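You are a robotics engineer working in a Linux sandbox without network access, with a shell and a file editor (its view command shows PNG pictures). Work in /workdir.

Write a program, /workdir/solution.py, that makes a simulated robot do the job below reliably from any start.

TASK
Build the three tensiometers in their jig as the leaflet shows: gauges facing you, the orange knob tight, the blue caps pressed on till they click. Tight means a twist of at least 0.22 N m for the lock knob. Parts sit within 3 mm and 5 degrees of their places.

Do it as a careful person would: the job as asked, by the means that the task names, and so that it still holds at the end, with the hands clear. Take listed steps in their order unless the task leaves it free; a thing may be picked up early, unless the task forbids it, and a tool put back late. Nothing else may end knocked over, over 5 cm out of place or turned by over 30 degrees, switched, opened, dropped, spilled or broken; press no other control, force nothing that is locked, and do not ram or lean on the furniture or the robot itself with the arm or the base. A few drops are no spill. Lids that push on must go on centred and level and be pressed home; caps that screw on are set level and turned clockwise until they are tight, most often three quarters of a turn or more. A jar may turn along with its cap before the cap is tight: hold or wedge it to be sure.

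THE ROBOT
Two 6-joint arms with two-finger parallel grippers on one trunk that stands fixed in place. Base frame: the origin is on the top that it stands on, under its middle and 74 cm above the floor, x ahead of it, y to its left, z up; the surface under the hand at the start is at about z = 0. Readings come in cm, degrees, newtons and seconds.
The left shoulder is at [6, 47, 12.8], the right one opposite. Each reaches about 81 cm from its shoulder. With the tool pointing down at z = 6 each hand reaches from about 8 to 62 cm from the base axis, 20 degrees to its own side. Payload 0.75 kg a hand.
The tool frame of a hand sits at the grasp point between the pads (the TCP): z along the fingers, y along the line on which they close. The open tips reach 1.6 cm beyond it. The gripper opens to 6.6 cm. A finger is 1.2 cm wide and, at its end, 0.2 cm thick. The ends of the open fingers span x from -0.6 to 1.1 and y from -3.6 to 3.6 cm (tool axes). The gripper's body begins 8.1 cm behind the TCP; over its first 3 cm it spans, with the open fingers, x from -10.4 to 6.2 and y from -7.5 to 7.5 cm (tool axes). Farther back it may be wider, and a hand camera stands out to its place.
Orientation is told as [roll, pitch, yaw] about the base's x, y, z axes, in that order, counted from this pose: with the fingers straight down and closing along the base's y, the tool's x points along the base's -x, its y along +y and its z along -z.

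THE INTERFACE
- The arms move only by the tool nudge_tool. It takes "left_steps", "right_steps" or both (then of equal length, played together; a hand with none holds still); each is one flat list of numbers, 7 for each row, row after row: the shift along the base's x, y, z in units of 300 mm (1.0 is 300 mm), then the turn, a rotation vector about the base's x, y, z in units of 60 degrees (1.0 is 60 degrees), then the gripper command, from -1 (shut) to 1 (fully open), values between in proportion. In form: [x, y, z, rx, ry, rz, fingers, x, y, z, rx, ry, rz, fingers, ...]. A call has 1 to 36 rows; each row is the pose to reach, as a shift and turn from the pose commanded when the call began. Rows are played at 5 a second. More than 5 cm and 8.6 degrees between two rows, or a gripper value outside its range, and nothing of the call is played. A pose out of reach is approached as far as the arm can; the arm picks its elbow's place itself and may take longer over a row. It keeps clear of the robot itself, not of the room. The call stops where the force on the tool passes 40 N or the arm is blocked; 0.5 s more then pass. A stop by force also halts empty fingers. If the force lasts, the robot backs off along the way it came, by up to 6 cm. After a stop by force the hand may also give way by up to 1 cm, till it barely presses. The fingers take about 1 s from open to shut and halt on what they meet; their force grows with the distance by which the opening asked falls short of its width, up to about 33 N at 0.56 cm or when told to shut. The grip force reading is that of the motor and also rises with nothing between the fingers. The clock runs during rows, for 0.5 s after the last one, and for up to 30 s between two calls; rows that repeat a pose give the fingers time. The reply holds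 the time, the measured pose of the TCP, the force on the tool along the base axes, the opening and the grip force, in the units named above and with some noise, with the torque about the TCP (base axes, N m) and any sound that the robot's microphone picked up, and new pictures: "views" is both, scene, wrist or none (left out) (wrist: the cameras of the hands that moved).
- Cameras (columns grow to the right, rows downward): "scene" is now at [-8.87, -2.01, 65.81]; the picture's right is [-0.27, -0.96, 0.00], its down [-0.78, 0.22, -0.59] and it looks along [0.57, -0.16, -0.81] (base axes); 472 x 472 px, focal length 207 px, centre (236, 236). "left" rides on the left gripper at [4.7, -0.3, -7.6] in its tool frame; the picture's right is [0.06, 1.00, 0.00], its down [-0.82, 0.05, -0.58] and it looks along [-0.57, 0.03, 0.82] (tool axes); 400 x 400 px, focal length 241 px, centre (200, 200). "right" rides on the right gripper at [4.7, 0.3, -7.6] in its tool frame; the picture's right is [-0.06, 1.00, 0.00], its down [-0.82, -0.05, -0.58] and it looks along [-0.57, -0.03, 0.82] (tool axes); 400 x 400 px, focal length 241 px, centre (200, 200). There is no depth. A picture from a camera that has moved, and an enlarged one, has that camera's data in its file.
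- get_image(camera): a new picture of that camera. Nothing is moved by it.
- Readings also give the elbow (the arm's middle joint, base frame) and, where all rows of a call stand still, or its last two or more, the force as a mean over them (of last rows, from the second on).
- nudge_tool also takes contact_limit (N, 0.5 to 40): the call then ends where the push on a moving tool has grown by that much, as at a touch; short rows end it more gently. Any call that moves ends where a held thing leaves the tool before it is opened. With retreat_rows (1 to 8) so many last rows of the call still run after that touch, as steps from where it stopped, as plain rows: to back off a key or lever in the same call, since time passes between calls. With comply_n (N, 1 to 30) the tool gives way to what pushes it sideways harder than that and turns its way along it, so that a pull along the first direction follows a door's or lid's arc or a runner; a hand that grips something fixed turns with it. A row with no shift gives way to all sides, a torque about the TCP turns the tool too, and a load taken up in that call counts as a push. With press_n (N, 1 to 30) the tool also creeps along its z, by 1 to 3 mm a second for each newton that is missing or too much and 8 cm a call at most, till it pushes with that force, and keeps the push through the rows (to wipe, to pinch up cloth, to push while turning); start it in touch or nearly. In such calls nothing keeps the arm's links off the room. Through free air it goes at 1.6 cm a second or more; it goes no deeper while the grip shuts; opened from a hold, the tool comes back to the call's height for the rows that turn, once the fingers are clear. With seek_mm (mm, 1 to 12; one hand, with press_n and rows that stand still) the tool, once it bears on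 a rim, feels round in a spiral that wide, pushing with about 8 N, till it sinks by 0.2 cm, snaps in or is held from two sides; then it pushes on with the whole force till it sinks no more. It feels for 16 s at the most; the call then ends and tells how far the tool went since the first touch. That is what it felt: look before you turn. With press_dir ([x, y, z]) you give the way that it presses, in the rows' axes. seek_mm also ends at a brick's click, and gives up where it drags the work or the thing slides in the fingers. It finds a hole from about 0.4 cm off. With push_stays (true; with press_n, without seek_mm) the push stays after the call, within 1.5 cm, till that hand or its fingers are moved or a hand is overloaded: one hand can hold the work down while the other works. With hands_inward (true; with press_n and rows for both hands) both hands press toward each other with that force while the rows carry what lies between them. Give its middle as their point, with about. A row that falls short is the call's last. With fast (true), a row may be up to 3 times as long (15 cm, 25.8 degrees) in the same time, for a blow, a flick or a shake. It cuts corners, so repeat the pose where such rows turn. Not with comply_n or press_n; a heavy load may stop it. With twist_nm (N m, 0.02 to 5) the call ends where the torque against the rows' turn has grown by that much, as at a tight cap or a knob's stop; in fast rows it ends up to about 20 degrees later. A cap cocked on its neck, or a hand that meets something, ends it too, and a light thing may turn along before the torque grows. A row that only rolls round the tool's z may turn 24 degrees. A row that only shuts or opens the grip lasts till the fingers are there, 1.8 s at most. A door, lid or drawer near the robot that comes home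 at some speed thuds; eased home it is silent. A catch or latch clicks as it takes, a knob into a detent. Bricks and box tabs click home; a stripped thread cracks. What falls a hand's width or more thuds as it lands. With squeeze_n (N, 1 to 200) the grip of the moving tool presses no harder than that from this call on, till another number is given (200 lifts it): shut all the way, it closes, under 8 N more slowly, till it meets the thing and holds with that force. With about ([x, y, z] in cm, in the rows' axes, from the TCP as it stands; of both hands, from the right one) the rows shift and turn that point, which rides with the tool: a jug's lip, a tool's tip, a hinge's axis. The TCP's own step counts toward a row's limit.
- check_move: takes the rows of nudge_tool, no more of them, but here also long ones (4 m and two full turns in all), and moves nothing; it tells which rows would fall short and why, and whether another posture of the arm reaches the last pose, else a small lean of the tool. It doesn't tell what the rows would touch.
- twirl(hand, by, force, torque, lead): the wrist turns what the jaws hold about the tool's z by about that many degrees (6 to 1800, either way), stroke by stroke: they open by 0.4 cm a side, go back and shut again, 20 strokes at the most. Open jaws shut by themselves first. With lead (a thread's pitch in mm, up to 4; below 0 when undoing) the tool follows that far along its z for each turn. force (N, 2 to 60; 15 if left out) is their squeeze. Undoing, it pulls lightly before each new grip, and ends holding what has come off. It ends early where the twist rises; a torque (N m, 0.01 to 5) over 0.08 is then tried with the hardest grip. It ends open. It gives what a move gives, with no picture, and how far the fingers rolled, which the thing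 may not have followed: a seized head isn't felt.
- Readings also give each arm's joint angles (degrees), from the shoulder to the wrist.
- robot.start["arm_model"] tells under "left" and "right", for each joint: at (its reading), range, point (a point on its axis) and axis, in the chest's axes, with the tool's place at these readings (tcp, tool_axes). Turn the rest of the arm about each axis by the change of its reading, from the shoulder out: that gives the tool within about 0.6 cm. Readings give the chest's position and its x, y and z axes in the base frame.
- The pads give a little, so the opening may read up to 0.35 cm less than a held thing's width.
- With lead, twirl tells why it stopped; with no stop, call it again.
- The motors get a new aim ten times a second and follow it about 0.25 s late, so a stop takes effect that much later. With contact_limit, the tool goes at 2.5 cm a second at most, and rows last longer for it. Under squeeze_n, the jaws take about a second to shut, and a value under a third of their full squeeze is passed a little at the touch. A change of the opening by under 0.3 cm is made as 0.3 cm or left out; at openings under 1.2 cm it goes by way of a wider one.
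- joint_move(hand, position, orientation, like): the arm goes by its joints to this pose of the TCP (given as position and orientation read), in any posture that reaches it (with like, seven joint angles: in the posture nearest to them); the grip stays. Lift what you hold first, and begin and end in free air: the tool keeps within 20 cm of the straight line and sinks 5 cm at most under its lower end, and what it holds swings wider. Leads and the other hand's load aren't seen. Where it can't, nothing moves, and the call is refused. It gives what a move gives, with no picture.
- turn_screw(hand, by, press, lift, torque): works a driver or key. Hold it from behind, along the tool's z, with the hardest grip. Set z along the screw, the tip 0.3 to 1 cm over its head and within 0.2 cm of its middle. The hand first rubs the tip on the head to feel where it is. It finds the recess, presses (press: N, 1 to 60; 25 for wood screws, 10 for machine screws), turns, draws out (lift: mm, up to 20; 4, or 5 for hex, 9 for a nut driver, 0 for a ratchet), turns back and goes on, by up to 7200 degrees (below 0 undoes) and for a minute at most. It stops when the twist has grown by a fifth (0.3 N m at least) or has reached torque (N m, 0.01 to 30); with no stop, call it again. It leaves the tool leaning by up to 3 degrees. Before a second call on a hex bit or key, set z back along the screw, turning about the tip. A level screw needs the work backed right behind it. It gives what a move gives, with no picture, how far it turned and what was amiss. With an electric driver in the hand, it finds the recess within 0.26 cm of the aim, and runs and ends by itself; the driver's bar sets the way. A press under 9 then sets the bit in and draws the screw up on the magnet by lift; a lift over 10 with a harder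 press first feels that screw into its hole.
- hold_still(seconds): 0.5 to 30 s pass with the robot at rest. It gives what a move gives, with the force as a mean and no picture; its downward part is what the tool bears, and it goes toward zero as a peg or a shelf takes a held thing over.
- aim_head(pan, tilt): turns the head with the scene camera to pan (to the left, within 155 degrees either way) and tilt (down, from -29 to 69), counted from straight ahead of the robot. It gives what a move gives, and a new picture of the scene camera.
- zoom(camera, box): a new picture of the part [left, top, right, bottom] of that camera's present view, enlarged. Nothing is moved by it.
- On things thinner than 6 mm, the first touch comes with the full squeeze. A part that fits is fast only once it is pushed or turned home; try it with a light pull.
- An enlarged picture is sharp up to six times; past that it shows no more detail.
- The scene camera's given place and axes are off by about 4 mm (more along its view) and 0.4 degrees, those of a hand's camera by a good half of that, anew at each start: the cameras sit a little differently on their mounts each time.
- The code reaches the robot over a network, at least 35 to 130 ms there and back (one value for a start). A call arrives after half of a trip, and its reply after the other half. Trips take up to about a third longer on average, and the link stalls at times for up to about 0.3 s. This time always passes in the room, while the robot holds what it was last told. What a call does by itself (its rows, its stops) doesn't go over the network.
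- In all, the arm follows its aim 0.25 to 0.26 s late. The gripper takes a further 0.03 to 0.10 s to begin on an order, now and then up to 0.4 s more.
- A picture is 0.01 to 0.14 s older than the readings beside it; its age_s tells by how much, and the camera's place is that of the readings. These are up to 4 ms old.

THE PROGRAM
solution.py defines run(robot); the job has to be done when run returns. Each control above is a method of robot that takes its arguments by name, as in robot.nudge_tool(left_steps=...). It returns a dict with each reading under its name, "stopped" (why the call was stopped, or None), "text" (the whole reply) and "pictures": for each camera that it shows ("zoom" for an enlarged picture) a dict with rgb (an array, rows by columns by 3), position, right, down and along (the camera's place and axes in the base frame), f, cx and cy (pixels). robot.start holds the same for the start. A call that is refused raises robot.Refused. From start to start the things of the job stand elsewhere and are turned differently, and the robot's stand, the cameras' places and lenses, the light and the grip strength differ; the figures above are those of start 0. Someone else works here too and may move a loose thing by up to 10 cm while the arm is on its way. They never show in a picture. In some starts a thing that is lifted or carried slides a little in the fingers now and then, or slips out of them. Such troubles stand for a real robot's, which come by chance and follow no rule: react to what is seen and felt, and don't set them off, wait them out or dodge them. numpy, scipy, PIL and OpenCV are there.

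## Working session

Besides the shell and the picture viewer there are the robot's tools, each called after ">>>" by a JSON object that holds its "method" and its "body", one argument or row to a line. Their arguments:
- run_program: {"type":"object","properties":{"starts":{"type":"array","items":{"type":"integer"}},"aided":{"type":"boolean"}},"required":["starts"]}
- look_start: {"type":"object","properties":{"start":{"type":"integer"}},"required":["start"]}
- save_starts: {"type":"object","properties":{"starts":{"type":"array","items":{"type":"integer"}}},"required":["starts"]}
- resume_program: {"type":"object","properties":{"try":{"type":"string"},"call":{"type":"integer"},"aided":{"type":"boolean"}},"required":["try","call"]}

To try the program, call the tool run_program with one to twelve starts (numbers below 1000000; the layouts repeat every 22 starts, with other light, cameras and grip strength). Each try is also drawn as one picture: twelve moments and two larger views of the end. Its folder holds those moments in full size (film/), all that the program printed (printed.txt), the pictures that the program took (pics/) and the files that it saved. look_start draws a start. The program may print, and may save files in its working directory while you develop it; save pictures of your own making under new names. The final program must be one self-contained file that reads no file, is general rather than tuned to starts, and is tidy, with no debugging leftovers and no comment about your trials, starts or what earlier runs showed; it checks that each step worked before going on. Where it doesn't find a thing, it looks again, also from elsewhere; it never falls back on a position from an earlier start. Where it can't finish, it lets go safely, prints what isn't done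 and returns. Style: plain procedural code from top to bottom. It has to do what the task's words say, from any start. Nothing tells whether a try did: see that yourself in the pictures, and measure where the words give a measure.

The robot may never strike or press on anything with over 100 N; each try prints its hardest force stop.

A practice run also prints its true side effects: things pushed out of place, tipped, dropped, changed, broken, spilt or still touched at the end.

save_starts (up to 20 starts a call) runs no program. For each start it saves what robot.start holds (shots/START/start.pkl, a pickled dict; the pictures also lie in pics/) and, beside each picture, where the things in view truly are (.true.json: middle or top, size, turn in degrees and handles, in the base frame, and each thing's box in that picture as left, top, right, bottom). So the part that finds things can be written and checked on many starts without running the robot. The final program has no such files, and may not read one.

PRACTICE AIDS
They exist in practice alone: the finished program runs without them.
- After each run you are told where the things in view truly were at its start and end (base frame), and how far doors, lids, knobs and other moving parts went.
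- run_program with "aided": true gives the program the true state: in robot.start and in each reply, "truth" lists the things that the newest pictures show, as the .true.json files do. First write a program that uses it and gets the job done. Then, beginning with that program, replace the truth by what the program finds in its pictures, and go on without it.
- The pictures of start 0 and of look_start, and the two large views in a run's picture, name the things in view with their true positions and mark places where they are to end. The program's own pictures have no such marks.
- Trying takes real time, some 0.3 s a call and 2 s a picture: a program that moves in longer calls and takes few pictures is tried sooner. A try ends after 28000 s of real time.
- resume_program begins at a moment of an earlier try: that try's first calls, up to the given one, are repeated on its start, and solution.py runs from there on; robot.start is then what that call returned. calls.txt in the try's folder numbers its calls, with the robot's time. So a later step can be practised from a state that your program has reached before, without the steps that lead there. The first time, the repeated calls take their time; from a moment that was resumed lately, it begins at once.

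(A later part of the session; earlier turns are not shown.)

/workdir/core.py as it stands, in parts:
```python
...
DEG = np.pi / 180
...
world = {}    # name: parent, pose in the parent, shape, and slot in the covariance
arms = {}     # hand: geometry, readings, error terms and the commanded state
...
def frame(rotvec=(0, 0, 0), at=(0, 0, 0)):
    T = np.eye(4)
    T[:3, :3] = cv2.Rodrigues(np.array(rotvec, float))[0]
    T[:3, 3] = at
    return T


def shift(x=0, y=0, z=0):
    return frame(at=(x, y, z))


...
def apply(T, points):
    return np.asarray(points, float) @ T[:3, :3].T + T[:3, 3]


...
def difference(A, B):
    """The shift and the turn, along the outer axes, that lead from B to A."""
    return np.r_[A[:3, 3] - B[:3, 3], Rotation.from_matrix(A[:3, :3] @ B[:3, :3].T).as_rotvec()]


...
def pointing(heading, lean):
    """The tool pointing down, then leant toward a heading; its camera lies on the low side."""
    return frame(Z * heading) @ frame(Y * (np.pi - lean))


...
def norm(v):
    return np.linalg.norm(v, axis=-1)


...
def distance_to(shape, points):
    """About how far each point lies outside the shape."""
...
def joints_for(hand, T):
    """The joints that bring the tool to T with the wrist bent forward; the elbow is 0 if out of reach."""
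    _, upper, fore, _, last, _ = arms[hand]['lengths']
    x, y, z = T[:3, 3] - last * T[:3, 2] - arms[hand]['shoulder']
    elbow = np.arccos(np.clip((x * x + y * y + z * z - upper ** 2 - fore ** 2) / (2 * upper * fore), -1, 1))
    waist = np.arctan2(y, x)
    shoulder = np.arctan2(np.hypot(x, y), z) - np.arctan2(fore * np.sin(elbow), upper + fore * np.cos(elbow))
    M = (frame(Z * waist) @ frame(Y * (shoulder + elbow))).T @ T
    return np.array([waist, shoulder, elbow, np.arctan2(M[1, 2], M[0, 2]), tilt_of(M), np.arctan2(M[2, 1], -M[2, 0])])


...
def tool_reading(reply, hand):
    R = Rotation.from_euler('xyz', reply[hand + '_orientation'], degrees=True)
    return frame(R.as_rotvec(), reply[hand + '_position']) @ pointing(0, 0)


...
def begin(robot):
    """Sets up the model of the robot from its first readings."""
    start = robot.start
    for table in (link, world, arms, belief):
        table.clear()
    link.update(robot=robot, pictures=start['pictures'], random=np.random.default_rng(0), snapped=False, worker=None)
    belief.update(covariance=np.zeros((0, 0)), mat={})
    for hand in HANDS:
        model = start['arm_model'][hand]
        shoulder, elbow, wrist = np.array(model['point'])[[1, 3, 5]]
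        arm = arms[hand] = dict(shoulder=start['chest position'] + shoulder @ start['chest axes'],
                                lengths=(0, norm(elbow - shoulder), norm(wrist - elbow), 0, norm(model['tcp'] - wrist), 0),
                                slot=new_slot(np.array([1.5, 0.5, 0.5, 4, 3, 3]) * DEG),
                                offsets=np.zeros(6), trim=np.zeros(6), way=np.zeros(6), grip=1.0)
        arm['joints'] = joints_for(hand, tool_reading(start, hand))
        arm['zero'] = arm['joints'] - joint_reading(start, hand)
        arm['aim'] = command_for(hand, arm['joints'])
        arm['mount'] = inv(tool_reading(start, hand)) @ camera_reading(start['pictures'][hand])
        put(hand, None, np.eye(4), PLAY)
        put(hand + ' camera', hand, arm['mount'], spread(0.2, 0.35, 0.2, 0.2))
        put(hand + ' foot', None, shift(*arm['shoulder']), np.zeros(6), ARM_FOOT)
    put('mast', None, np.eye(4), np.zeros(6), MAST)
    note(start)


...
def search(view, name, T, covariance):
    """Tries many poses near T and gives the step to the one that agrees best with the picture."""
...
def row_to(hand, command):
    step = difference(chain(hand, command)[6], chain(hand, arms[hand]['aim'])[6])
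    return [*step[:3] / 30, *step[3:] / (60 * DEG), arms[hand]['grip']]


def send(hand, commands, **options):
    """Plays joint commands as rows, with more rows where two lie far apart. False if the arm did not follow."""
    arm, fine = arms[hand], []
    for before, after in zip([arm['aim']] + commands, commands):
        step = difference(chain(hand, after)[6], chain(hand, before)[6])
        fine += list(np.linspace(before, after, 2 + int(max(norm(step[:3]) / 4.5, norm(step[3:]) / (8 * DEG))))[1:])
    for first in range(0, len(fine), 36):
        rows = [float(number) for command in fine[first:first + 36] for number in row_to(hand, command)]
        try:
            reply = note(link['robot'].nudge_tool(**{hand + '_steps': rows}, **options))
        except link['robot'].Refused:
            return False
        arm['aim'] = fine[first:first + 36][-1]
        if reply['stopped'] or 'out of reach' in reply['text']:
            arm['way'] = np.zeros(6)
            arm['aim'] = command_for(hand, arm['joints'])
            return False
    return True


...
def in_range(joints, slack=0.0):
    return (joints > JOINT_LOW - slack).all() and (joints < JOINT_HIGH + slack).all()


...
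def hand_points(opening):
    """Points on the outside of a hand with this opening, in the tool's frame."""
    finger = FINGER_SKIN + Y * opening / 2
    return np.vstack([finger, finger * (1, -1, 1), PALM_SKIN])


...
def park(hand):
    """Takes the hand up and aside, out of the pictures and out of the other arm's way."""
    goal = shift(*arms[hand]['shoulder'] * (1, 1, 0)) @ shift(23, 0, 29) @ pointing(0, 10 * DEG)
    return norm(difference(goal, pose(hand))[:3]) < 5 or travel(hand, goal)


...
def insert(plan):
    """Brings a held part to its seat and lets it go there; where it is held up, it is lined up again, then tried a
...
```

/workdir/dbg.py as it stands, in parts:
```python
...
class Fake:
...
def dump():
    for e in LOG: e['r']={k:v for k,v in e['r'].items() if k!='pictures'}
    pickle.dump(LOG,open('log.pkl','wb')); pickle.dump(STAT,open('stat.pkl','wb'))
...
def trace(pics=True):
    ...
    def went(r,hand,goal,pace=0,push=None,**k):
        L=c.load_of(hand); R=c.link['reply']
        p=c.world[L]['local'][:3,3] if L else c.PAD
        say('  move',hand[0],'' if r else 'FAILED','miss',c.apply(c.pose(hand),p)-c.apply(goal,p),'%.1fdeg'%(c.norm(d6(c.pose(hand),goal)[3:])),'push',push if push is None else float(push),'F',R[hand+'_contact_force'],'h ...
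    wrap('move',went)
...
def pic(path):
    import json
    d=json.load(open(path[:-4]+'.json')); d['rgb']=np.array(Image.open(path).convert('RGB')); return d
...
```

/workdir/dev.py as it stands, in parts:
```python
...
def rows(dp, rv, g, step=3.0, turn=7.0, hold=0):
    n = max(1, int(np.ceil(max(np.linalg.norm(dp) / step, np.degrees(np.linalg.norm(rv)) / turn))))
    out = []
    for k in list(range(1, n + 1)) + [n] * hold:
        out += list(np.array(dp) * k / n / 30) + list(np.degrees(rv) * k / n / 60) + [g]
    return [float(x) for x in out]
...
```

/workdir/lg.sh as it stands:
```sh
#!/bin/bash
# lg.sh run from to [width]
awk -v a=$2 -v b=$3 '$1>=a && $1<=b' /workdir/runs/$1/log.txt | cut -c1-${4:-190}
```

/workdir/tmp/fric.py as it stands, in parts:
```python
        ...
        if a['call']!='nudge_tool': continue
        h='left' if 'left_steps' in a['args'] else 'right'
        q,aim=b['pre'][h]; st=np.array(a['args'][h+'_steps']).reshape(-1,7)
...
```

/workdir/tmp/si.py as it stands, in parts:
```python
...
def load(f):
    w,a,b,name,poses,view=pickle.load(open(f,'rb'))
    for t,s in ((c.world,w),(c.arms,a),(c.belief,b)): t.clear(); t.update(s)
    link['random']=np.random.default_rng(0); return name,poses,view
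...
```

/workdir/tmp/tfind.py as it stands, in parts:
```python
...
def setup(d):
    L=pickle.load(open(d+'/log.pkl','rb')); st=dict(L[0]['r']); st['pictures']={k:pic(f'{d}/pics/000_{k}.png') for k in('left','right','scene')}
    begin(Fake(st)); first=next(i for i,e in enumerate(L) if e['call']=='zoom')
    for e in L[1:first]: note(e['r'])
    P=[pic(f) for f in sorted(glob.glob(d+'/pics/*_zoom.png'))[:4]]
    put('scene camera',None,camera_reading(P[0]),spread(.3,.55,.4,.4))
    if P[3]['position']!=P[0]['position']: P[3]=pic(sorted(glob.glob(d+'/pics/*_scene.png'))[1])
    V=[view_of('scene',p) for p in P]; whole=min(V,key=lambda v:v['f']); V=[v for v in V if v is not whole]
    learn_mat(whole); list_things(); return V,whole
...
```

```bash
cd /workdir && ./lg.sh 037_start25 372 387 150; echo ...; ./lg.sh 037_start25 584 646 150
```

```text
372 SIGHT right camera green shaft 76 2.01 [34.2  5.   2.8] t90 y4; 2.00 [34.2  4.9  2.8] t90 y28; 1.94 [34.2  5.   2.8] t90 y18;
372 ADOPT green shaft True [34.26  4.91  2.81] tilt 90 yaw 79 fit 0.91 col 0.98
372 FIND_AGAIN ['green shaft'] True
372 LOCATE ['green shaft'] True
372 PLAN green shaft right at [34.26  4.91  2.81] tilt 90 (head -99 lean 37 z 3.3) (head 165 lean 68 z 13.4) spin 0 w 2.20
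373 fingers right 4.00 3.95 0.00
375 travel right True t 627.40 q [ 44.  55.  51.  37.  82. 126.] miss [ 0.08 -0.21  0.12]
376 look right green shaft + 0.86,0.99 d0.10 
377   move r  miss [0.01 0.1  0.31] 0.8deg push None F [6.9, 7.2, 1.5]  gap 3.95
378 look right green shaft + 0.86,0.97 d0.07 
379   move r  miss [-0.01  0.61  1.82] 2.1deg push None F [-0.4, -2.2, 17.3]  gap 3.95
380   move r  miss [0.15 0.68 1.82] 2.3deg push None F [0.7, 0.0, 21.0]  gap 3.95
381   move r  miss [0.2  0.69 1.82] 2.4deg push None F [3.9, 3.6, 26.2]  gap 3.95
382   move r  miss [0.16 0.63 1.8 ] 2.3deg push None F [0.3, 0.5, 29.0]  gap 3.95
383   move r  miss [0.11 0.59 1.81] 2.2deg push None F [1.6, 0.9, 33.9]  gap 3.95
384 STOPPED stopped in row 4 (right hand): the force on the tool passed its limit at 41 N (the readings are from after the stop); the commanded pose i
384   text: stops so far: 1, the hardest at 41 N
384   text: stopped in row 4 (right hand): the force on the tool passed its limit at 41 N (the readings are from after the stop); the commanded pose i
384   move r FAILED miss [0.04 0.61 1.89] 2.3deg push None F [0.6, -0.4, 1.7]  gap 3.95
384 TAKE ['green shaft'] False
385   text: stops so far: 1, the hardest at 41 N
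385 travel right True t 643.40 q [  3. -11.  86.  -3. 103.  -2.] miss [0.84 0.27 1.6 ]
...
584 look scene jig + 0.79,0.98 d0.00 | green shaft + 0.94,1.00 d0.06 
584 CHECK ['right', 'green shaft'] True
584 FIT green shaft True [-0.04  0.03  0.17 -0.09 -0.05  0.19] t 927.80
584 CHECKPOINT bar 584
584 PLAN bar right at [ 16.28 -15.47  -0.01] tilt 0 (head 91 lean 0 z 2.0) (head 90 lean -0 z 12.6) spin 0 w 4.00
585   text: stops so far: 1, the hardest at 41 N
585 fingers right 5.80 5.86 0.00
586   text: stops so far: 1, the hardest at 41 N
586 travel right True t 938.30 q [ 71.  20. 104.  -1.  66. -28.] miss [ 0.31 -2.03 -0.13]
587 look right bar NO 0.32,0.00 d0.29 
587 TAKE ['bar'] False
588   text: stops so far: 1, the hardest at 41 N
588 travel right True t 944.50 q [  1. -11.  90.   1. 101.  -7.] miss [ 0.43  0.84 -0.35]
591 SIGHT scene camera bar 18 3.48 [ 20.3 -10.    0.5] t2 y0; 2.65 [ 20.2 -10.    1.2] t22 y1; 2.59 [ 20.6 -10.    0.4] t22 y2;
591 SIGHT scene camera bar 18 4.97 [ 20.5 -10.    0.1] t0 y1; 4.95 [ 20.5 -10.    0.1] t0 y2; 4.89 [ 20.6 -10.    0. ] t0 y1;
591 SIGHT scene camera bar 24 0.17 [ 20.2 -17.5   1.6] t20 y1;
592   text: stops so far: 1, the hardest at 41 N
592 fingers right 6.60 6.59 0.10
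593   text: stops so far: 1, the hardest at 41 N
593 travel right True t 954.70 q [ 67.  -3. 102.   0.  76.  -8.] miss [ 0.56 -0.55 -0.97]
593 TAKE_VANTAGE ['right'] True
594 SIGHT right camera bar 19 3.68 [ 20.6 -10.1  -0. ] t2 y1; 3.61 [ 20.6 -10.1  -0. ] t3 y1; 3.60 [ 20.6 -10.1   0.1] t6 y1;
594 ADOPT bar True [ 20.58 -10.1   -0.01] tilt 1 yaw 1 fit 0.87 col 0.92
594 FIND_AGAIN ['bar'] True
594 LOCATE ['bar'] True
594 PLAN bar right at [ 20.58 -10.1   -0.01] tilt 1 (head -88 lean 9 z 2.0) (head 90 lean 9 z 12.5) spin 0 w 4.00
595   text: stops so far: 1, the hardest at 41 N
595 fingers right 5.80 5.80 0.00
596   text: stops so far: 1, the hardest at 41 N
596 travel right True t 965.30 q [ 64.  20. 106.   6.  47. 143.] miss [ 0.14 -2.26 -0.44]
597 look right bar + 0.94,0.90 d0.16 
598   text: stops so far: 1, the hardest at 41 N
598   move r  miss [-0.44 -2.2  -0.69] 3.8deg push None F [-1.7, -5.4, 0.4]  gap 5.80
599 look right bar + 0.96,0.93 d0.01 
600   text: stops so far: 1, the hardest at 41 N
600   move r  miss [-0.64 -2.4  -0.26] 4.1deg push None F [-4.5, -15.5, 14.9]  gap 5.69
601   text: stops so far: 1, the hardest at 41 N
601   move r  miss [-0.45 -2.11 -0.28] 3.8deg push None F [-5.7, -19.0, 18.6]  gap 5.69
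602   text: stops so far: 1, the hardest at 41 N
602   move r  miss [-0.36 -1.81 -0.32] 3.7deg push None F [-4.4, -16.6, 17.6]  gap 5.69
603   text: stops so far: 1, the hardest at 41 N
603   move r  miss [-0.33 -1.69 -0.32] 5.4deg push None F [-2.8, -22.3, 26.1]  gap 5.86
604 STOPPED stopped in row 4 (right hand): the force on the tool passed its limit at 40 N (the readings are from after the stop); the commanded pose i
604   text: stops so far: 2, the hardest at 41 N
604   text: stopped in row 4 (right hand): the force on the tool passed its limit at 40 N (the readings are from after the stop); the commanded pose i
604   move r FAILED miss [-0.37 -1.63 -0.31] 5.5deg push None F [-1.5, 1.2, 0.2]  gap 5.82
604 TAKE ['bar'] False
605   text: stops so far: 2, the hardest at 41 N
605 travel right True t 981.60 q [  4.  -6.  85.  -0. 102.   1.] miss [2.81 1.58 0.58]
608 SIGHT scene camera bar 18 3.73 [ 20.3 -10.1   0.4] t2 y0; 3.72 [ 20.5 -10.    0.1] t2 y2; 3.71 [ 20.6 -10.   -0.1] t2 y2;
608 SIGHT scene camera bar 18 4.89 [ 20.5 -10.    0.2] t1 y2; 4.86 [ 20.5 -10.    0.1] t0 y1; 3.51 [ 20.5 -10.    0.2] t1 y2;
608 SIGHT scene camera bar 18 0.25 [ 20.2 -19.3   1.5] t22 y1; 0.20 [ 20.1 -17.    1.3] t8 y5; 0.15 [ 20.8 -16.4  -0.1] t2 y-0;
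609   text: stops so far: 2, the hardest at 41 N
609 fingers right 6.60 6.59 0.10
610   text: stops so far: 2, the hardest at 41 N
610 travel right True t 991.30 q [67.  1. 96.  0. 77. -5.] miss [1.42 1.72 0.02]
610 TAKE_VANTAGE ['right'] True
611 SIGHT right camera bar 19 3.86 [ 20.5 -10.3   0.4] t5 y1; 3.30 [ 20.6 -10.4   0.5] t15 y1; 3.18 [ 20.5 -10.3   0.3] t6 y1;
611 ADOPT bar True [ 20.47 -10.26   0.35] tilt 5 yaw 1 fit 0.89 col 0.94
611 FIND_AGAIN ['bar'] True
611 LOCATE ['bar'] True
611 PLAN bar right at [ 20.47 -10.26   0.35] tilt 5 (head 91 lean 5 z 2.4) (head 90 lean -0 z 12.6) spin 0 w 4.00
612   text: stops so far: 2, the hardest at 41 N
612 fingers right 5.80 5.80 0.00
613   text: stops so far: 2, the hardest at 41 N
613 travel right True t 997.30 q [ 72.  33.  85.  -7.  70. -21.] miss [ 0.48  0.47 -0.25]
614 look right bar + 0.93,0.76 d0.38 
615   text: stops so far: 2, the hardest at 41 N
615   move r  miss [0.26 0.15 0.06] 8.7deg push None F [2.0, 7.6, -1.4]  gap 5.80
616 look right bar + 0.94,0.69 d0.06 
617   text: stops so far: 2, the hardest at 41 N
617   move r  miss [ 0.07 -0.05  0.32] 8.2deg push None F [1.5, 7.2, -1.6]  gap 5.80
618   text: stops so far: 2, the hardest at 41 N
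618   move r  miss [ 0.18 -0.12  0.38] 7.4deg push None F [2.1, 8.0, -0.9]  gap 5.80
619   text: stops so far: 2, the hardest at 41 N
619   move r  miss [ 0.04 -0.23  0.48] 7.0deg push None F [2.3, 6.1, -1.3]  gap 5.80
620   text: stops so far: 2, the hardest at 41 N
620   move r  miss [ 0.03 -0.25  0.68] 6.4deg push None F [2.4, 6.3, -1.3]  gap 5.80
621   text: stops so far: 2, the hardest at 41 N
621   move r  miss [ 0.03 -0.28  0.84] 5.8deg push None F [1.8, 6.5, -1.2]  gap 5.80
622   text: stops so far: 2, the hardest at 41 N
622   move r  miss [ 0.04 -0.31  1.02] 5.5deg push None F [1.7, 8.1, -1.4]  gap 5.80
623   text: stops so far: 2, the hardest at 41 N
623   move r  miss [ 0.08 -0.42  1.08] 4.9deg push None F [3.0, 7.8, -2.1]  gap 5.80
624   text: stops so far: 2, the hardest at 41 N
624   move r  miss [-0.06 -0.34  1.23] 4.3deg push None F [2.6, 6.5, -1.3]  gap 5.80
624 TAKE ['bar'] False
625   text: stops so far: 2, the hardest at 41 N
625 travel right True t 1015.10 q [  3. -12.  91.   1.  96.   0.] miss [ 1.71  1.94 -0.05]
628 LOCATE ['bar'] True
628 PLAN bar right at [ 20.59 -10.08   0.01] tilt 2 (head 92 lean 9 z 2.1) (head -90 lean 9 z 12.6) spin 0 w 4.00
629   text: stops so far: 2, the hardest at 41 N
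629 fingers right 5.80 5.80 0.10
630   text: stops so far: 2, the hardest at 41 N
630 travel right True t 1023.50 q [ 68.  22.  98.  -0.  54. -27.] miss [ 0.31 -0.73  1.27]
631 look right bar + 0.97,0.81 d0.09 
632   text: stops so far: 2, the hardest at 41 N
632   move r  miss [-0.02 -0.94  1.21] 4.2deg push None F [0.5, 1.2, 2.9]  gap 5.80
633 look right bar + 0.96,0.74 d0.02 
634   text: stops so far: 2, the hardest at 41 N
634   move r  miss [-0.14 -1.46  0.98] 4.3deg push None F [0.3, 1.9, 2.9]  gap 5.80
635   text: stops so far: 2, the hardest at 41 N
635   move r  miss [-0.37 -1.57  0.48] 4.7deg push None F [1.1, 1.4, 2.1]  gap 5.80
636   text: stops so far: 2, the hardest at 41 N
636   move r  miss [-0.43 -1.74  0.13] 4.8deg push None F [0.6, 0.6, 3.1]  gap 5.80
637   text: stops so far: 2, the hardest at 41 N
637   move r  miss [-0.55 -1.73 -0.02] 4.7deg push None F [-0.2, -0.3, 1.6]  gap 5.80
638   text: stops so far: 2, the hardest at 41 N
638   move r  miss [-0.55 -1.49 -0.06] 4.2deg push None F [-1.3, -4.9, 0.2]  gap 5.80
639   text: stops so far: 2, the hardest at 41 N
639   move r  miss [-0.56 -1.35 -0.09] 4.0deg push None F [-1.1, -4.6, 1.2]  gap 5.80
640   text: stops so far: 2, the hardest at 41 N
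640   move r  miss [-0.49 -1.08 -0.12] 3.4deg push None F [-2.0, -5.3, 0.8]  gap 5.80
641   text: stops so far: 2, the hardest at 41 N
641   move r  miss [-0.4  -0.89 -0.08] 2.8deg push None F [1.1, 1.5, 1.8]  gap 5.80
641 TAKE ['bar'] False
642   text: stops so far: 2, the hardest at 41 N
642 travel right True t 1042.90 q [  3. -11.  93.   3.  90.  -2.] miss [ 3.25  2.63 -1.51]
645 LOCATE ['bar'] True
645 PLAN bar right at [ 20.6  -10.08  -0.01] tilt 2 (head 91 lean 2 z 2.0) (head 90 lean -0 z 12.6) spin 0 w 4.00
646   text: stops so far: 2, the hardest at 41 N
646 fingers right 5.80 5.80 0.10
```

```bash
cd /workdir && cat > tmp/stops.py <<'E'
import sys,pickle; sys.path.insert(0,'/workdir')
import dbg, core as c
from core import *
d='runs/'+sys.argv[1]; L=pickle.load(open(d+'/log.pkl','rb'))
st=dict(L[0]['r']); st['pictures']={k:dbg.pic(f'{d}/pics/000_{k}.png') for k in('left','right','scene')}
begin(dbg.Fake(st)); shown=set()
N=[e for e in L if e['call']=='nudge_tool']
for i,e in enumerate(N):
    r=e['r']
    if r['stopped'] or 'out of reach' in r['text']:
        h='left' if 'left_steps' in e['args'] else 'right'
        t=[l for l in r['text'].split('\n') if 'stopped' in l or 'out of reach' in l][0]
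        if t[20:50] not in shown: print(t); shown.add(t[20:50])
        nx=N[i+1]; rows=np.reshape(nx['args'].get(h+'_steps',[0]*7),(-1,7))
        print(e['n'],'pos',r[h+'_position'],'F',r[h+'_contact_force'],'| next',nx['n'],'asked',rows[-1,:3]*30,rows[-1,3:6]*60,'went',np.subtract(nx['r'][h+'_position'],r[h+'_position']),(difference(tool_reading(nx['r'],h),tool_reading(r,h))[3:]/DEG))
E
python3 tmp/stops.py 037_start25; python3 tmp/stops.py 037_start31
```

```text
stopped in row 4 (right hand): the force on the tool passed its limit at 41 N (the readings are from after the stop); the commanded pose is now the measured one
384 pos [34.91, -1.37, 4.92] F [0.6, -0.4, 1.7] | next 385 asked [ -5.37 -45.8   24.54] [ -7.51 -35.87  90.93] went [ -4.92 -45.4   25.51] [ -5.17 -35.13  91.27]
604 pos [20.49, -12.15, 1.49] F [-1.5, 1.2, 0.2] | next 605 asked [ 10.99 -33.87  27.86] [-8.03 -6.61 82.12] went [ 11.45 -33.34  27.91] [-6.11 -5.61 82.55]
right hand out of reach, approached as far as the arm can: row 31 (row 31: the arm would meet the robot's body; short by 1.1 cm and 3.0 degrees)
897 pos [2.1, -62.62, 7.19] F [1.7, -2.4, 2.7] | next 898 asked [28.   11.45 22.3 ] [ 17.18   7.64 127.37] went [-0.18  0.14 -0.02] [ 0.35  0.27 -0.36]
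898 pos [1.92, -62.48, 7.17] F [0.7, 0.1, -2.5] | next 902 asked [0. 0. 0.] [0. 0. 0.] went [ 0.03 -0.1   0.21] [-0.24 -0.14 -0.24]
903 pos [1.96, -62.58, 7.39] F [1.4, 0.5, -1.1] | next 904 asked [0. 0. 0.] [0. 0. 0.] went [ 0.03 -0.05  0.  ] [-0.16 -0.2   0.06]
905 pos [1.99, -62.63, 7.39] F [1.8, 0.9, -1.0] | next 906 asked [28.09 11.52 22.11] [ 17.32   7.7  127.92] went [ 0.   -0.01  0.01] [0. 0. 0.]
906 pos [1.99, -62.64, 7.4] F [2.2, 1.1, 0.3] | next 910 asked [0. 0. 0.] [0. 0. 0.] went [-0.01  0.01  0.01] [ 0.02 -0.13 -0.05]
911 pos [1.98, -62.63, 7.41] F [1.6, -1.6, -0.7] | next 912 asked [28.09 11.53 22.08] [ 17.22   7.77 128.  ] went [-0.02  0.02  0.  ] [0.11 0.13 0.1 ]
912 pos [1.96, -62.61, 7.41] F [1.9, -0.3, -1.8] | next 916 asked [0. 0. 0.] [0. 0. 0.] went [-0.05  0.01  0.08] [ 0.05  0.07 -0.25]
917 pos [1.91, -62.6, 7.49] F [-0.6, 2.0, 0.7] | next 918 asked [0. 0. 0.] [0. 0. 0.] went [ 0.09 -0.12  0.02] [-0.08 -0.26  0.56]
921 pos [22.49, -47.28, 5.76] F [2.6, -3.4, 0.3] | next 922 asked [10.64 -0.58 23.49] [-43.51 -18.4  131.84] went [10.43 -0.59 22.83] [-41.22 -18.07 131.56]
953 pos [29.24, -40.39, 2.3] F [2.5, 1.4, -0.1] | next 954 asked [0. 0. 0.] [0. 0. 0.] went [ 0.   -0.03  0.01] [-0.12 -0.05  0.16]
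981 pos [29.15, -39.31, 1.58] F [0.0, 0.8, 0.7] | next 982 asked [ 9.88  1.68 25.87] [-22.79 -35.24 125.89] went [10.06  1.34 25.36] [-20.71 -34.4  125.44]
990 pos [33.1, -31.03, 10.29] F [5.4, -0.3, 0.6] | next 991 asked [  3.7  -13.67  18.77] [  1.35 -13.07 -30.77] went [  3.27 -13.09  18.18] [  0.98 -11.74 -29.19]
stopped in row 5 (right hand): the torque grew by the amount asked; the commanded pose is now the measured one
445 pos [30.49, -35.69, 14.04] F [-1.6, -0.3, 0.8] | next 446 asked [0. 0. 0.] [0. 0. 0.] went [0. 0. 0.] [ 0.  -0.   0.3]
stopped in row 10 (right hand): the torque grew by the amount asked; the commanded pose is now the measured one
451 pos [30.53, -35.74, 14.0] F [-2.1, -1.5, -0.8] | next 452 asked [0. 0. 0.] [0. 0. 0.] went [0. 0. 0.] [0. 0. 0.]
right hand out of reach, approached as far as the arm can: row 2 (row 2: the arm would meet the robot's body; short by 1.8 cm and 0.0 degrees)
607 pos [13.0, -36.81, 6.7] F [0.8, -0.3, -4.6] | next 608 asked [0. 0. 0.] [0. 0. 0.] went [0.   0.   0.02] [0. 0. 0.]
659 pos [8.78, -34.9, 4.02] F [-0.1, 0.2, 2.3] | next 660 asked [ 19.42 -12.    25.31] [ 14.45 -22.74 -65.3 ] went [ 19.3  -11.96  24.57] [ 13.71 -21.64 -65.95]
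669 pos [8.74, -34.76, 9.36] F [0.3, 0.7, 2.3] | next 670 asked [ 19.34 -12.31  20.28] [ 22.77 -36.91 -62.48] went [ 19.16 -12.24  19.48] [ 21.93 -35.41 -62.69]
```

```bash
cd /workdir && ./lg.sh 037_start25 806 960 170 | grep -v "stops so far" | grep -v "fingers right 6.6" | cut -c1-170 | head -150
```

```text
806   text: every row is in reach
806 PLAN knob right at [ 25.7  -49.32  -0.  ] tilt 0 (head -15 lean 0 z 2.4) (head 60 lean -0 z 14.1) spin 0 w 2.90
807 fingers right 4.70 4.75 0.00
808 travel right True t 1246.60 q [ -5. -14. 140.   5.  54.   4.] miss [-2.92  2.3  -0.18]
809 look right knob + 0.55,1.00 d0.21 
810   move r  miss [-3.02  2.11  0.05] 3.5deg push None F [-3.6, 0.7, -0.7]  gap 4.75
811 look right knob + 0.59,1.00 d0.04 
812   move r  miss [-2.91  1.93  0.54] 3.4deg push None F [-4.0, 1.5, 0.3]  gap 4.75
813   move r  miss [-2.48  1.58  0.68] 3.6deg push None F [-3.5, 1.6, -0.9]  gap 4.75
814   move r  miss [-2.05  1.24  0.58] 3.4deg push None F [-4.4, 1.4, -0.8]  gap 4.75
815   move r  miss [-1.79  1.07  0.65] 3.7deg push None F [-3.7, 1.1, -1.2]  gap 4.75
816   move r  miss [-1.56  0.84  0.68] 2.7deg push None F [-3.9, 0.6, -0.7]  gap 4.75
817   move r  miss [-1.16  0.7   0.73] 3.1deg push None F [-3.6, 1.3, -1.3]  gap 4.75
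818   move r  miss [-1.02  0.49  0.72] 3.1deg push None F [-3.5, 1.5, -0.8]  gap 4.75
819   move r  miss [-0.83  0.42  0.78] 2.7deg push None F [-4.4, -0.6, -1.0]  gap 4.75
819 TAKE ['knob'] False
820 travel right True t 1264.70 q [ -1. -12.  92.  -2.  88.  -2.] miss [ 4.19 -0.75 -0.54]
823 LOCATE ['knob'] True
824   text: every row is in reach
824 PLAN knob right at [ 25.83 -49.34   0.  ] tilt 0 (head -33 lean 0 z 2.4) (head 75 lean -0 z 14.1) spin 0 w 2.90
825 fingers right 4.70 4.75 0.00
826 travel right True t 1272.80 q [ -8. -11. 136.   3.  52.  20.] miss [-0.42  0.42  0.29]
827 look right knob + 0.50,1.00 d0.09 
828   move r  miss [0.   0.41 0.77] 3.8deg push None F [0.3, -0.8, 2.2]  gap 4.75
829 look right knob + 0.54,0.97 d0.04 
830   move r  miss [-0.55  0.52  0.64] 2.5deg push None F [-4.0, -0.5, -0.6]  gap 4.75
831   move r  miss [-0.39  0.52  0.71] 2.6deg push None F [-4.8, -1.0, 0.5]  gap 4.75
832   move r  miss [-0.02  0.5   0.74] 2.6deg push None F [-4.3, -0.6, 0.3]  gap 4.75
833   move r  miss [0.1  0.33 0.7 ] 2.6deg push None F [-5.1, 0.9, -0.6]  gap 4.75
834   move r  miss [0.23 0.25 0.67] 2.0deg push None F [-4.8, 0.6, 0.0]  gap 4.75
835   move r  miss [0.38 0.12 0.57] 1.9deg push None F [-2.9, -0.7, 0.3]  gap 4.75
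836   move r  miss [0.16 0.13 0.4 ] 1.1deg push None F [-3.0, 0.6, -0.2]  gap 4.75
837   move r  miss [0.14 0.08 0.25] 0.8deg push None F [-2.9, 0.7, 1.4]  gap 4.75
838 fingers right 0 2.90 25.90
838 TAKE ['knob'] True
839   move r  miss [ 0.47 -0.3  -0.26] 0.7deg push 0.00 F [-0.4, 0.6, -3.3] h -9.25 gap 2.90
839 LIFT ['knob'] True
840 travel right True t 1290.80 q [ 36.  13.  93.  -6.  75. -26.] miss [ 5.49 -2.92 -3.67]
840 DROP knob 0.78 [ 35.92 -28.59  12.13]
841   text: heard: thud
841 fingers right 4.10 4.09 0.10
842 fingers right 0 0.00 15.90
842 INSERT ['knob'] False
843 fingers right 0 0.00 15.20
843 LAY_DOWN ['knob'] None
844 travel right True t 1297.90 q [ 1. -8. 90. -4. 90.  0.] miss [ 5.23 -1.06 -1.17]
847 SIGHT scene camera knob 684 0.48 [23.3 20.4 -0.1] t51 y-61; 0.34 [16.5 10.9  2.1] t70 y66; 0.32 [23.4 20.6  0.8] t90 y33;
847 SIGHT scene camera knob 114 1.48 [ 31.3 -36.7   0.5] t46 y-121; 1.20 [ 31.  -36.6   0.6] t47 y-87; 1.19 [ 30.8 -36.3   1.3] t85 y-91;
847 SIGHT scene camera knob 266 1.15 [ 56.4 -71.9  -0.5] t46 y-87; 1.14 [ 31.4 -36.8   0.4] t46 y-120; 1.10 [ 30.5 -36.6   1.2] t56 y-58;
849 travel right True t 1319.10 q [ 21. -14. 129.  -3.  52.  -1.] miss [ 1.63 -0.21 -0.4 ]
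849 TAKE_VANTAGE ['right'] True
852 travel right True t 1327.40 q [-32.  29.  91.   5.  35. -25.] miss [-2.17 -1.11 -1.69]
852 TAKE_VANTAGE ['right'] True
854 travel right True t 1334.20 q [ 1. -9. 91. -3. 90.  0.] miss [ 4.59 -0.87 -1.22]
855 fingers left 6.60 6.55 0.10
856 travel left True t 1339.30 q [-56.  -6. 123.  -3.  48.  -2.] miss [-0.04  0.06  0.05]
856 TAKE_VANTAGE ['left'] True
857 FIND_AGAIN ['knob'] False
857 TURNS_UP_AT ['knob'] False
857 SIGHT scene camera knob 152 1.48 [ 31.3 -36.7   0.5] t46 y-120; 1.36 [ 31.  -36.6   0.6] t46 y-95; 1.12 [ 30.8 -36.3   1.3] t85 y-85;
857 SIGHT scene camera knob 114 1.18 [ 31.4 -36.8   0.3] t46 y-119; 1.07 [ 30.9 -36.3   1.3] t86 y78; 1.04 [ 30.9 -36.3   1.3] t86 y-97;
858 travel left True t 1350.50 q [  1. -19.  97.  -3.  92.  -1.] miss [-0.25  0.09 -0.42]
860 travel right True t 1354.30 q [ 21. -14. 129.  -2.  52.  -2.] miss [ 1.39 -0.25 -0.36]
860 TAKE_VANTAGE ['right'] True
861 FIND_AGAIN ['knob'] False
863 travel right True t 1359.90 q [ 14.  -6. 111.  -2.  62.  -2.] miss [ 1.62 -0.33 -1.27]
863 TAKE_VANTAGE ['right'] True
864 SIGHT right camera knob 39 0.86 [ 31.2 -37.2   0. ] t14 y3; 0.80 [ 31.3 -37.1  -0. ] t17 y-135; 0.67 [ 31.2 -36.9  -0.2] t20 y-120;
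866 travel right True t 1364.50 q [ 21. -15. 130.  -1.  52.  -3.] miss [ 0.61 -0.23 -0.61]
866 TAKE_VANTAGE ['right'] True
867 FIND_AGAIN ['knob'] False
869 travel right True t 1371.40 q [39. 34. 58. -1. 90. -5.] miss [ 3.3   0.05 -1.95]
869 TAKE_VANTAGE ['right'] True
870 FIND_AGAIN ['knob'] False
872 travel right True t 1376.70 q [ 41. -32. 125.  -0.  89.  -3.] miss [ 2.89  1.86 -1.66]
872 TAKE_VANTAGE ['right'] True
873 SIGHT right camera knob 114 1.82 [ 31.4 -36.6   0.3] t45 y-118; 1.79 [ 31.4 -36.6   0.3] t44 y-95; 1.65 [ 31.3 -36.6   0.3] t43 y-73;
875 travel right True t 1381.70 q [ 22. -16. 131.  -0.  53.  -3.] miss [-0.18  0.13 -0.48]
875 TAKE_VANTAGE ['right'] True
876 FIND_AGAIN ['knob'] False
878 travel right True t 1388.10 q [ 68. -16. 119.   1.  64.  -8.] miss [ 2.21  0.76 -1.16]
878 TAKE_VANTAGE ['right'] True
879 FIND_AGAIN ['knob'] False
881 travel right True t 1393.70 q [-17.  -8. 113.  -1.  62.  -0.] miss [-0.4   0.72 -1.11]
881 TAKE_VANTAGE ['right'] True
882 FIND_AGAIN ['knob'] False
883 travel right True t 1396.50 q [  1. -14.  94.  -1.  91.  -1.] miss [ 2.41  0.3  -1.09]
884 fingers left 6.60 6.55 0.10
885 travel left True t 1402.00 q [-49.  21.  78.  -3.  66.  -3.] miss [-0.44 -0.36  0.02]
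885 TAKE_VANTAGE ['left'] True
886 FIND_AGAIN ['knob'] False
887 travel left True t 1406.40 q [  2. -19.  95.  -3.  93.  -1.] miss [0.05 0.26 0.2 ]
889 travel right True t 1410.90 q [-31. -55. 136.  -5.  87.  18.] miss [ 1.62 -0.05 -1.46]
889 TAKE_VANTAGE ['right'] True
890 FIND_AGAIN ['knob'] False
891 travel right True t 1415.90 q [  1. -14.  94.   0.  92.  -2.] miss [ 1.99  0.33 -0.86]
892 fingers left 6.60 6.55 0.10
893 travel left True t 1421.30 q [-69.  -1. 104.  -9.  62.  21.] miss [-0.23 -0.08 -0.19]
893 TAKE_VANTAGE ['left'] True
894 SIGHT left camera knob 304 1.87 [ -7.9 -71.7   0.2] t38 y-58; 1.49 [ 31.5 -37.8   0.7] t39 y-148; 1.44 [ 31.1 -37.7   0.4] t44 y-117;
895 travel left True t 1428.80 q [  1. -19.  95.  -3.  93.  -2.] miss [-0.12  0.07 -0.04]
897   text: right hand out of reach, approached as far as the arm can: row 31 (row 31: the arm would meet the robot's body; short by 1.1 cm and 3.0 degrees)
897 travel right False t 1436.70 q [-65. -33. 151. -37.  58.  85.] miss [ 2.55  5.24 -0.26]
897 TAKE_VANTAGE ['right'] False
897 FIND_AGAIN ['knob'] True
897 LOCATE ['knob'] True
897 PLAN knob none
898   text: right hand out of reach, approached as far as the arm can: row 1 (row 1: the arm would meet the robot's body; short by 1.4 cm and 1.0 degrees)
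898 travel right False t 1439.30 q [-65. -33. 151. -37.  59.  84.] miss [-27.08 -15.53 -21.66]
901 SIGHT scene camera knob 684 0.49 [23.7 20.6 -0.1] t53 y-86; 0.43 [24.9 19.3 -0.2] t42 y179; 0.43 [23.1 26.6  1.7] t62 y31;
901 SIGHT scene camera knob 114 1.63 [ 31.3 -36.7   0.4] t45 y-120; 1.12 [ 30.8 -36.3   1.3] t84 y91; 1.07 [ 30.8 -36.3   1.3] t85 y-91;
901 SIGHT scene camera knob 190 1.44 [ 31.3 -36.7   0.4] t46 y-120; 1.39 [ 56.4 -71.9  -0.5] t48 y-88; 1.13 [ 30.8 -36.3   1.3] t85 y67;
903   text: right hand out of reach, approached as far as the arm can: row 1 (row 1: the arm would meet the robot's body; short by 2.0 cm and 1.0 degrees)
903 travel right False t 1457.50 q [-65. -33. 151. -37.  59.  84.] miss [-25.52 -24.03  -3.4 ]
903 TAKE_VANTAGE ['right'] False
903 FIND_AGAIN ['knob'] True
903 LOCATE ['knob'] True
903 PLAN knob right at [ 31.31 -36.73   0.42] tilt 45 (head -119 lean 2 z 2.3) (head -0 lean 45 z 14.1) spin 0 w 2.90
904 fingers right 4.70 4.70 0.00
905   text: right hand out of reach, approached as far as the arm can: row 1 (row 1: the arm would meet the robot's body; short by 1.7 cm and 1.0 degrees)
905 travel right False t 1461.70 q [-65. -33. 151. -37.  59.  84.] miss [-28.69 -24.63   2.15]
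905 TAKE ['knob'] False
906   text: right hand out of reach, approached as far as the arm can: row 1 (row 1: the arm would meet the robot's body; short by 1.8 cm and 1.0 degrees)
906 travel right False t 1462.60 q [-65. -33. 151. -37.  59.  84.] miss [-27.01 -15.68 -21.43]
909 LOCATE ['knob'] True
909 PLAN knob right at [ 31.34 -36.76   0.36] tilt 45 (head -103 lean 31 z 2.0) (head 45 lean 15 z 14.2) spin 0 w 2.90
910 fingers right 4.70 4.70 0.00
911   text: right hand out of reach, approached as far as the arm can: row 1 (row 1: the arm would meet the robot's body; short by 1.9 cm and 1.0 degrees)
911 travel right False t 1467.30 q [-65. -33. 151. -36.  59.  84.] miss [-28.58 -24.28   2.23]
911 TAKE ['knob'] False
912   text: right hand out of reach, approached as far as the arm can: row 1 (row 1: the arm would meet the robot's body; short by 1.6 cm and 1.0 degrees)
912 travel right False t 1468.20 q [-65. -33. 151. -36.  59.  84.] miss [-27.04 -15.65 -21.42]
915 SIGHT scene camera knob 684 0.60 [23.2 26.9  1.6] t58 y-25; 0.43 [24.9 19.3 -0.3] t41 y-177; 0.39 [24.2 20.4  1.5] t60 y-25;
915 SIGHT scene camera knob 114 1.78 [ 31.3 -36.7   0.5] t46 y-116; 1.40 [ 31.1 -36.6   0.7] t49 y-94; 1.23 [ 30.8 -36.3   1.3] t85 y99;
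915 SIGHT scene camera knob 190 1.40 [ 31.3 -36.7   0.5] t45 y-119; 1.29 [ 56.6 -71.8  -0.4] t45 y-88; 1.06 [ 31.  -36.6   0.7] t48 y-96;
917   text: right hand out of reach, approached as far as the arm can: row 1 (row 1: the arm would meet the robot's body; short by 1.8 cm and 1.0 degrees)
917 travel right False t 1487.00 q [-66. -33. 151. -36.  59.  84.] miss [-25.55 -24.07  -3.33]
917 TAKE_VANTAGE ['right'] False
917 FIND_AGAIN ['knob'] True
917 LOCATE ['knob'] True
917 PLAN knob right at [ 31.3  -36.72   0.46] tilt 46 (head -116 lean 46 z 1.9) (head -60 lean -0 z 14.1) spin 0 w 2.90
918 fingers right 4.70 4.70 0.10
919 travel right True t 1496.60 q [-25. -12. 145.  41.  54.  72.] miss [-5.26 -5.59  0.36]
920 look right knob + 0.49,1.00 d0.53 
921   text: right hand out of reach, approached as far as the arm can: row 3 (row 3: the arm would meet the robot's body; short by 0.4 cm and 1.0 degrees)
921   move r FAILED miss [-8.11 -8.94  1.91] 31.4deg push None F [2.6, -3.4, 0.3]  gap 4.70
921 TAKE ['knob'] False
922 travel right True t 1504.30 q [  4. -11.  91.  -7.  90.  -3.] miss [ 3.81 -0.84 -0.23]
925 LOCATE ['knob'] True
925 PLAN knob right at [ 31.5  -36.66   0.88] tilt 52 (head -131 lean 37 z 2.3) (head -90 lean 15 z 14.2) spin 0 w 2.90
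```

```bash
cd /workdir && cat > solution.py <<'E'
import sys; sys.path.insert(0, '/workdir')
import re, pickle, numpy as np, core as c
from core import *
def run(robot):
    begin(robot); hand='right'; park(hand); out=[]
    S=arms[hand]['shoulder']*(1,1,0); radii=np.arange(21,6.5,-0.4)[:36]
    for az,spins in ((55,(0,45,90,135,-60)),(0,(0,90))):
      for lean in (-30,-15,0,15):
        for spin in spins:
          for z in (2,5,8,11,14,18,23):
            Ts=[shift(*S)@frame(Z*az*DEG)@shift(r,0,z)@pointing(0,lean*DEG)@frame(Z*spin*DEG) for r in radii]
            Ts=[T for T in Ts if in_range(joints_for(hand,T))]
            if not Ts: continue
            rows=[float(x) for T in Ts for x in row_to(hand,joints_for(hand,T))]
            try: t=robot.check_move(right_steps=rows)['text']
            except robot.Refused as e: t='refused '+str(e)
            out.append((az,lean,spin,z,Ts,t))
    pickle.dump((out,arms,world),open('guard.pkl','wb'))
E
```

```text
(no output)
```

>>> {"method": "run_program", "body": {
  "starts": [31]
}}

```text
start 31: the program ran to its end; ended at 27 s after 197 calls; force stops 0; side effects: none; picture: runs/039_start31/film.png
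truly, at the start (base frame, cm): porous tip middle [25.8, 17.9, 4.9], turned 176.0 degrees; tensiometer shaft middle [33.8, 11.1, 5.4], turned 176.0 degrees; gauge head middle [35.5, -47.1, 4.4], turned -83.0 degrees; porous tip middle [25.4, 11.7, 4.9], turned 176.0 degrees; tensiometer shaft middle [33.4, 4.9, 6.4], turned 176.0 degrees; gauge head middle [34.7, -53.6, 4.4], turned -106.0 degrees; porous tip middle [25.0, 5.5, 4.9], turned 176.0 degrees; tensiometer shaft middle [34.2, 17.3, 7.4], turned 176.0 degrees; gauge head middle [33.9, -60.9, 4.4], turned -91.0 degrees; steady bar middle [19.7, -22.7, 0.6], turned -89.0 degrees; filler cap middle [8.3, -35.1, 0.9], turned -151.0 degrees; filler cap middle [12.8, -36.5, 0.9], turned 171.0 degrees; filler cap middle [18.2, -57.1, 0.9], turned 176.0 degrees; lock knob middle [18.8, -63.8, 1.1], turned -177.0 degrees; gauge board middle [34.5, -53.8, 1.5], turned -97.0 degrees; leaflet middle [61.2, -56.0, 13.3], turned -86.0 degrees
truly, at the end (base frame, cm): porous tip middle [25.8, 17.9, 4.9], turned 176.0 degrees; tensiometer shaft middle [33.8, 11.1, 5.4], turned 176.0 degrees; gauge head middle [35.5, -47.1, 4.4], turned -83.0 degrees; porous tip middle [25.4, 11.7, 4.9], turned 176.0 degrees; tensiometer shaft middle [33.4, 4.9, 6.4], turned 176.0 degrees; gauge head middle [34.7, -53.6, 4.4], turned -106.0 degrees; porous tip middle [25.0, 5.5, 4.9], turned 176.0 degrees; tensiometer shaft middle [34.2, 17.3, 7.4], turned 176.0 degrees; gauge head middle [33.9, -60.9, 4.4], turned -91.0 degrees; steady bar middle [19.7, -22.7, 0.6], turned -89.0 degrees; filler cap middle [8.3, -35.1, 0.9], turned -151.0 degrees; filler cap middle [12.8, -36.5, 0.9], turned 171.0 degrees; filler cap middle [18.2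, -57.1, 0.9], turned 176.0 degrees; lock knob middle [18.8, -63.8, 1.1], turned -177.0 degrees; gauge board middle [34.5, -53.8, 1.5], turned -97.0 degrees; leaflet middle [61.2, -56.0, 13.3], turned -86.0 degrees
```

```bash
cd /workdir && cat > tmp/guard.py <<'E'
import sys,pickle,re; sys.path.insert(0,'/workdir')
import dbg, core as c
from core import *
out,a,w=pickle.load(open('runs/039_start31/guard.pkl','rb')); arms.update(a); world.update(w)
S=arms['right']['shoulder']*(1,1,0); tab={}; B=[]
for az,lean,spin,z,Ts,t in out:
    m=re.search(r'fall short: row (\d+)',t); r=[norm((T[:3,3]-S)[:2]) for T in Ts]
    if m:
        i=int(m[1])-1; why='B' if "robot's body" in t else 'J' if 'joint' in t else 'S'
        if why=='S' and 0: print(t[:200])
        s='%.1f%s'%(r[i],why); B.append((az,lean,spin,z,Ts[i],why,i))
    else: s='<%.1f'%r[-1]
    tab.setdefault((az,lean,spin),[]).append(s)
if __name__=='__main__':
  for k,v in tab.items(): print(k,' '.join('%7s'%x for x in v))
E
python3 tmp/guard.py
```

```text
(55, -30, 0)   11.4B   12.6B   12.6B    7.4B    <7.0    <7.0    <7.0
(55, -30, 45)   14.2B   14.6B   14.6B    8.6B    <7.0    <7.0    <7.0
(55, -30, 90)   14.6B   14.6B   14.6B    9.4B    <7.0    <7.0    <7.0
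(55, -30, 135)   13.0B   13.0B   13.0B    9.8B    <7.0    <7.0    <7.0
(55, -30, -60)   14.2B   14.6B   14.6B    9.8B    <7.0    <7.0    <7.0
(55, -15, 0)   11.8B   12.2B   12.2B    7.0B    <7.0    <7.0    <7.0
(55, -15, 45)   15.4B   15.0B   14.6B    9.0B    <7.0    <7.0    <7.0
(55, -15, 90)   15.4B   15.4B   14.6B    9.8B    <7.0    <7.0    <7.0
(55, -15, 135)   14.2B   13.8B   13.0B    9.0B    <7.0    <7.0    <7.0
(55, -15, -60)   15.8B   15.0B   14.6B    9.8B    <7.0    <7.0    <7.0
(55, 0, 0)   13.4B   12.6B   11.8B    <7.0    <7.0    <7.0    <7.0
(55, 0, 45)   17.0B   16.2B   15.0B    9.0B    7.0B    <7.0    <7.0
(55, 0, 90)   17.0B   16.6B   15.4B    9.8B    7.4B    <7.0    <7.0
(55, 0, 135)   15.8B   15.0B   13.4B    9.0B    <7.0    <7.0    <7.0
(55, 0, -60)   17.0B   16.2B   15.0B    9.8B    7.4B    <7.0    <7.0
(55, 15, 0)   19.0B   13.8B   12.2B    8.6B    <7.0    <7.0    <7.0
(55, 15, 45)   18.6B   18.2B   15.8B   13.4B    7.4B    <7.0    <7.0
(55, 15, 90)   20.6B   18.2B   16.2B   13.8B    8.2B    <7.0    <7.0
(55, 15, 135)   17.4B   17.0B   14.2B   11.0B    7.0B    <7.0    <7.0
(55, 15, -60)   19.0B   18.2B   15.8B   13.4B    8.2B    <7.0    <7.0
(0, -30, 0)   11.4B   12.2B   12.2B    7.4B    <7.0    <7.0    <7.0
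(0, -30, 90)   14.2B   14.2B   14.2B    9.4B    <7.0    <7.0    <7.0
(0, -15, 0)   11.8B   11.8B   11.8B    7.0B    <7.0    <7.0    <7.0
(0, -15, 90)   15.4B   15.0B   14.2B    9.8B    <7.0    <7.0    <7.0
(0, 0, 0)   13.4B   12.2B   11.8B    <7.0    <7.0    <7.0    <7.0
(0, 0, 90)   16.6B   16.2B   15.0B    9.8B    7.4B    <7.0    <7.0
(0, 15, 0)   18.6B   14.2B   12.2B    <7.0    <7.0    <7.0    <7.0
(0, 15, 90)   20.2B   17.8B   16.2B   13.4B    8.2B    <7.0    <7.0
```

```bash
cd /workdir && cat > tmp/guard2.py <<'E'
import sys; sys.path.insert(0,'/workdir/tmp')
from guard import *
P=hand_points(6.6)
def bound(shape,T):
    d=(T[:3,3]-S)*(1,1,0); r=norm(d); d/=r
    for dr in np.arange(4,-4.1,-.2):
        if distance_to(shape,apply(shift(*d*dr)@T,P)-arms['right']['shoulder']).min()<0: return dr-0.2
    return -4
sel=[b for b in B if b[0]==55]
def show(shape):
    t={}
    for az,lean,spin,z,T,why,i in sel: t.setdefault((lean,spin),[]).append(bound(shape,T))
    for k,v in t.items(): print(k,np.round(v,1))
show(FOOT_GUARD)
best=[]
for r1 in (10.3,10.6,10.9,11.2):
  for top in (-5,-4.5,-4,-3.6):
    sh=[rod(r1,-12.8,top)]; e=np.array([bound(sh,b[4]) for b in sel if b[3]<9]); best.append((np.abs(e).mean(),r1,top,e.min(),e.max()))
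for b in sorted(best)[:5]: print(np.round(b,2))
import pickle
LAY=pickle.load(open('/workdir/tmp/layouts.pkl','rb'))
print([(s,round(min(np.hypot(t['centre'][0]-6,t['centre'][1]+47) for t in LAY[s]['things'] if 'cap' in t['name'] or 'knob' in t['name']),1)) for s in range(22)])
E
OMP_NUM_THREADS=1 python3 tmp/guard2.py
```

```text
(-30, 0) [-0.2 -1.4 -1.4 -4. ]
(-30, 45) [-0.8 -1.2 -1.6 -4. ]
(-30, 90) [-0.6 -0.6 -4.  -4. ]
(-30, 135) [-0. -0. -0. -4.]
(-30, -60) [-0.4 -0.8 -4.  -4. ]
(-15, 0) [-0.8 -1.2 -1.2 -4. ]
(-15, 45) [-0.8 -1.2 -1.2 -4. ]
(-15, 90) [-0.4 -0.8 -0.8 -4. ]
(-15, 135) [-0.4 -0.4 -0.2 -4. ]
(-15, -60) [-0.6 -0.6 -0.8 -4. ]
(0, 0) [-1.2 -1.4 -1.2]
(0, 45) [-0.8 -1.6 -1.6 -4.  -4. ]
(0, 90) [-0.8 -1.  -1.2 -4.  -4. ]
(0, 135) [ 0.2 -0.8 -0.6 -4. ]
(0, -60) [-0.2 -0.8 -1.2 -4.  -4. ]
(15, 0) [-1.  -1.6 -1.4 -4. ]
(15, 45) [-1.  -1.4 -1.8 -4.  -4. ]
(15, 90) [-2.6 -1.  -1.4 -4.  -4. ]
(15, 135) [-0.  -1.4 -0.6 -4.  -4. ]
(15, -60) [ 1.2 -0.6 -1.2 -4.  -4. ]
[ 0.4 11.2 -4.5 -0.6  2. ]
[ 0.44 11.2  -4.   -0.6   3.  ]
[ 0.48 10.9  -4.   -1.    2.6 ]
[ 0.51 10.9  -3.6  -1.    3.4 ]
[ 0.51 10.9  -4.5  -1.    1.8 ]
[(0, np.float64(18.1)), (1, np.float64(13.2)), (2, np.float64(15.3)), (3, np.float64(17.6)), (4, np.float64(16.3)), (5, np.float64(12.8)), (6, np.float64(15.4)), (7, np.float64(14.7)), (8, np.float64(12.9)), (9, np.float64(12.1)), (10, np.float64(14.0)), (11, np.float64(17.4)), (12, np.float64(12.9)), (13, np.float64(13.6)), (14, np.float64(15.6)), (15, np.float64(14.1)), (16, np.float64(16.3)), (17, np.float64(14.7)), (18, np.float64(16.4)), (19, np.float64(15.7)), (20, np.float64(13.2)), (21, np.float64(17.2))]
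```

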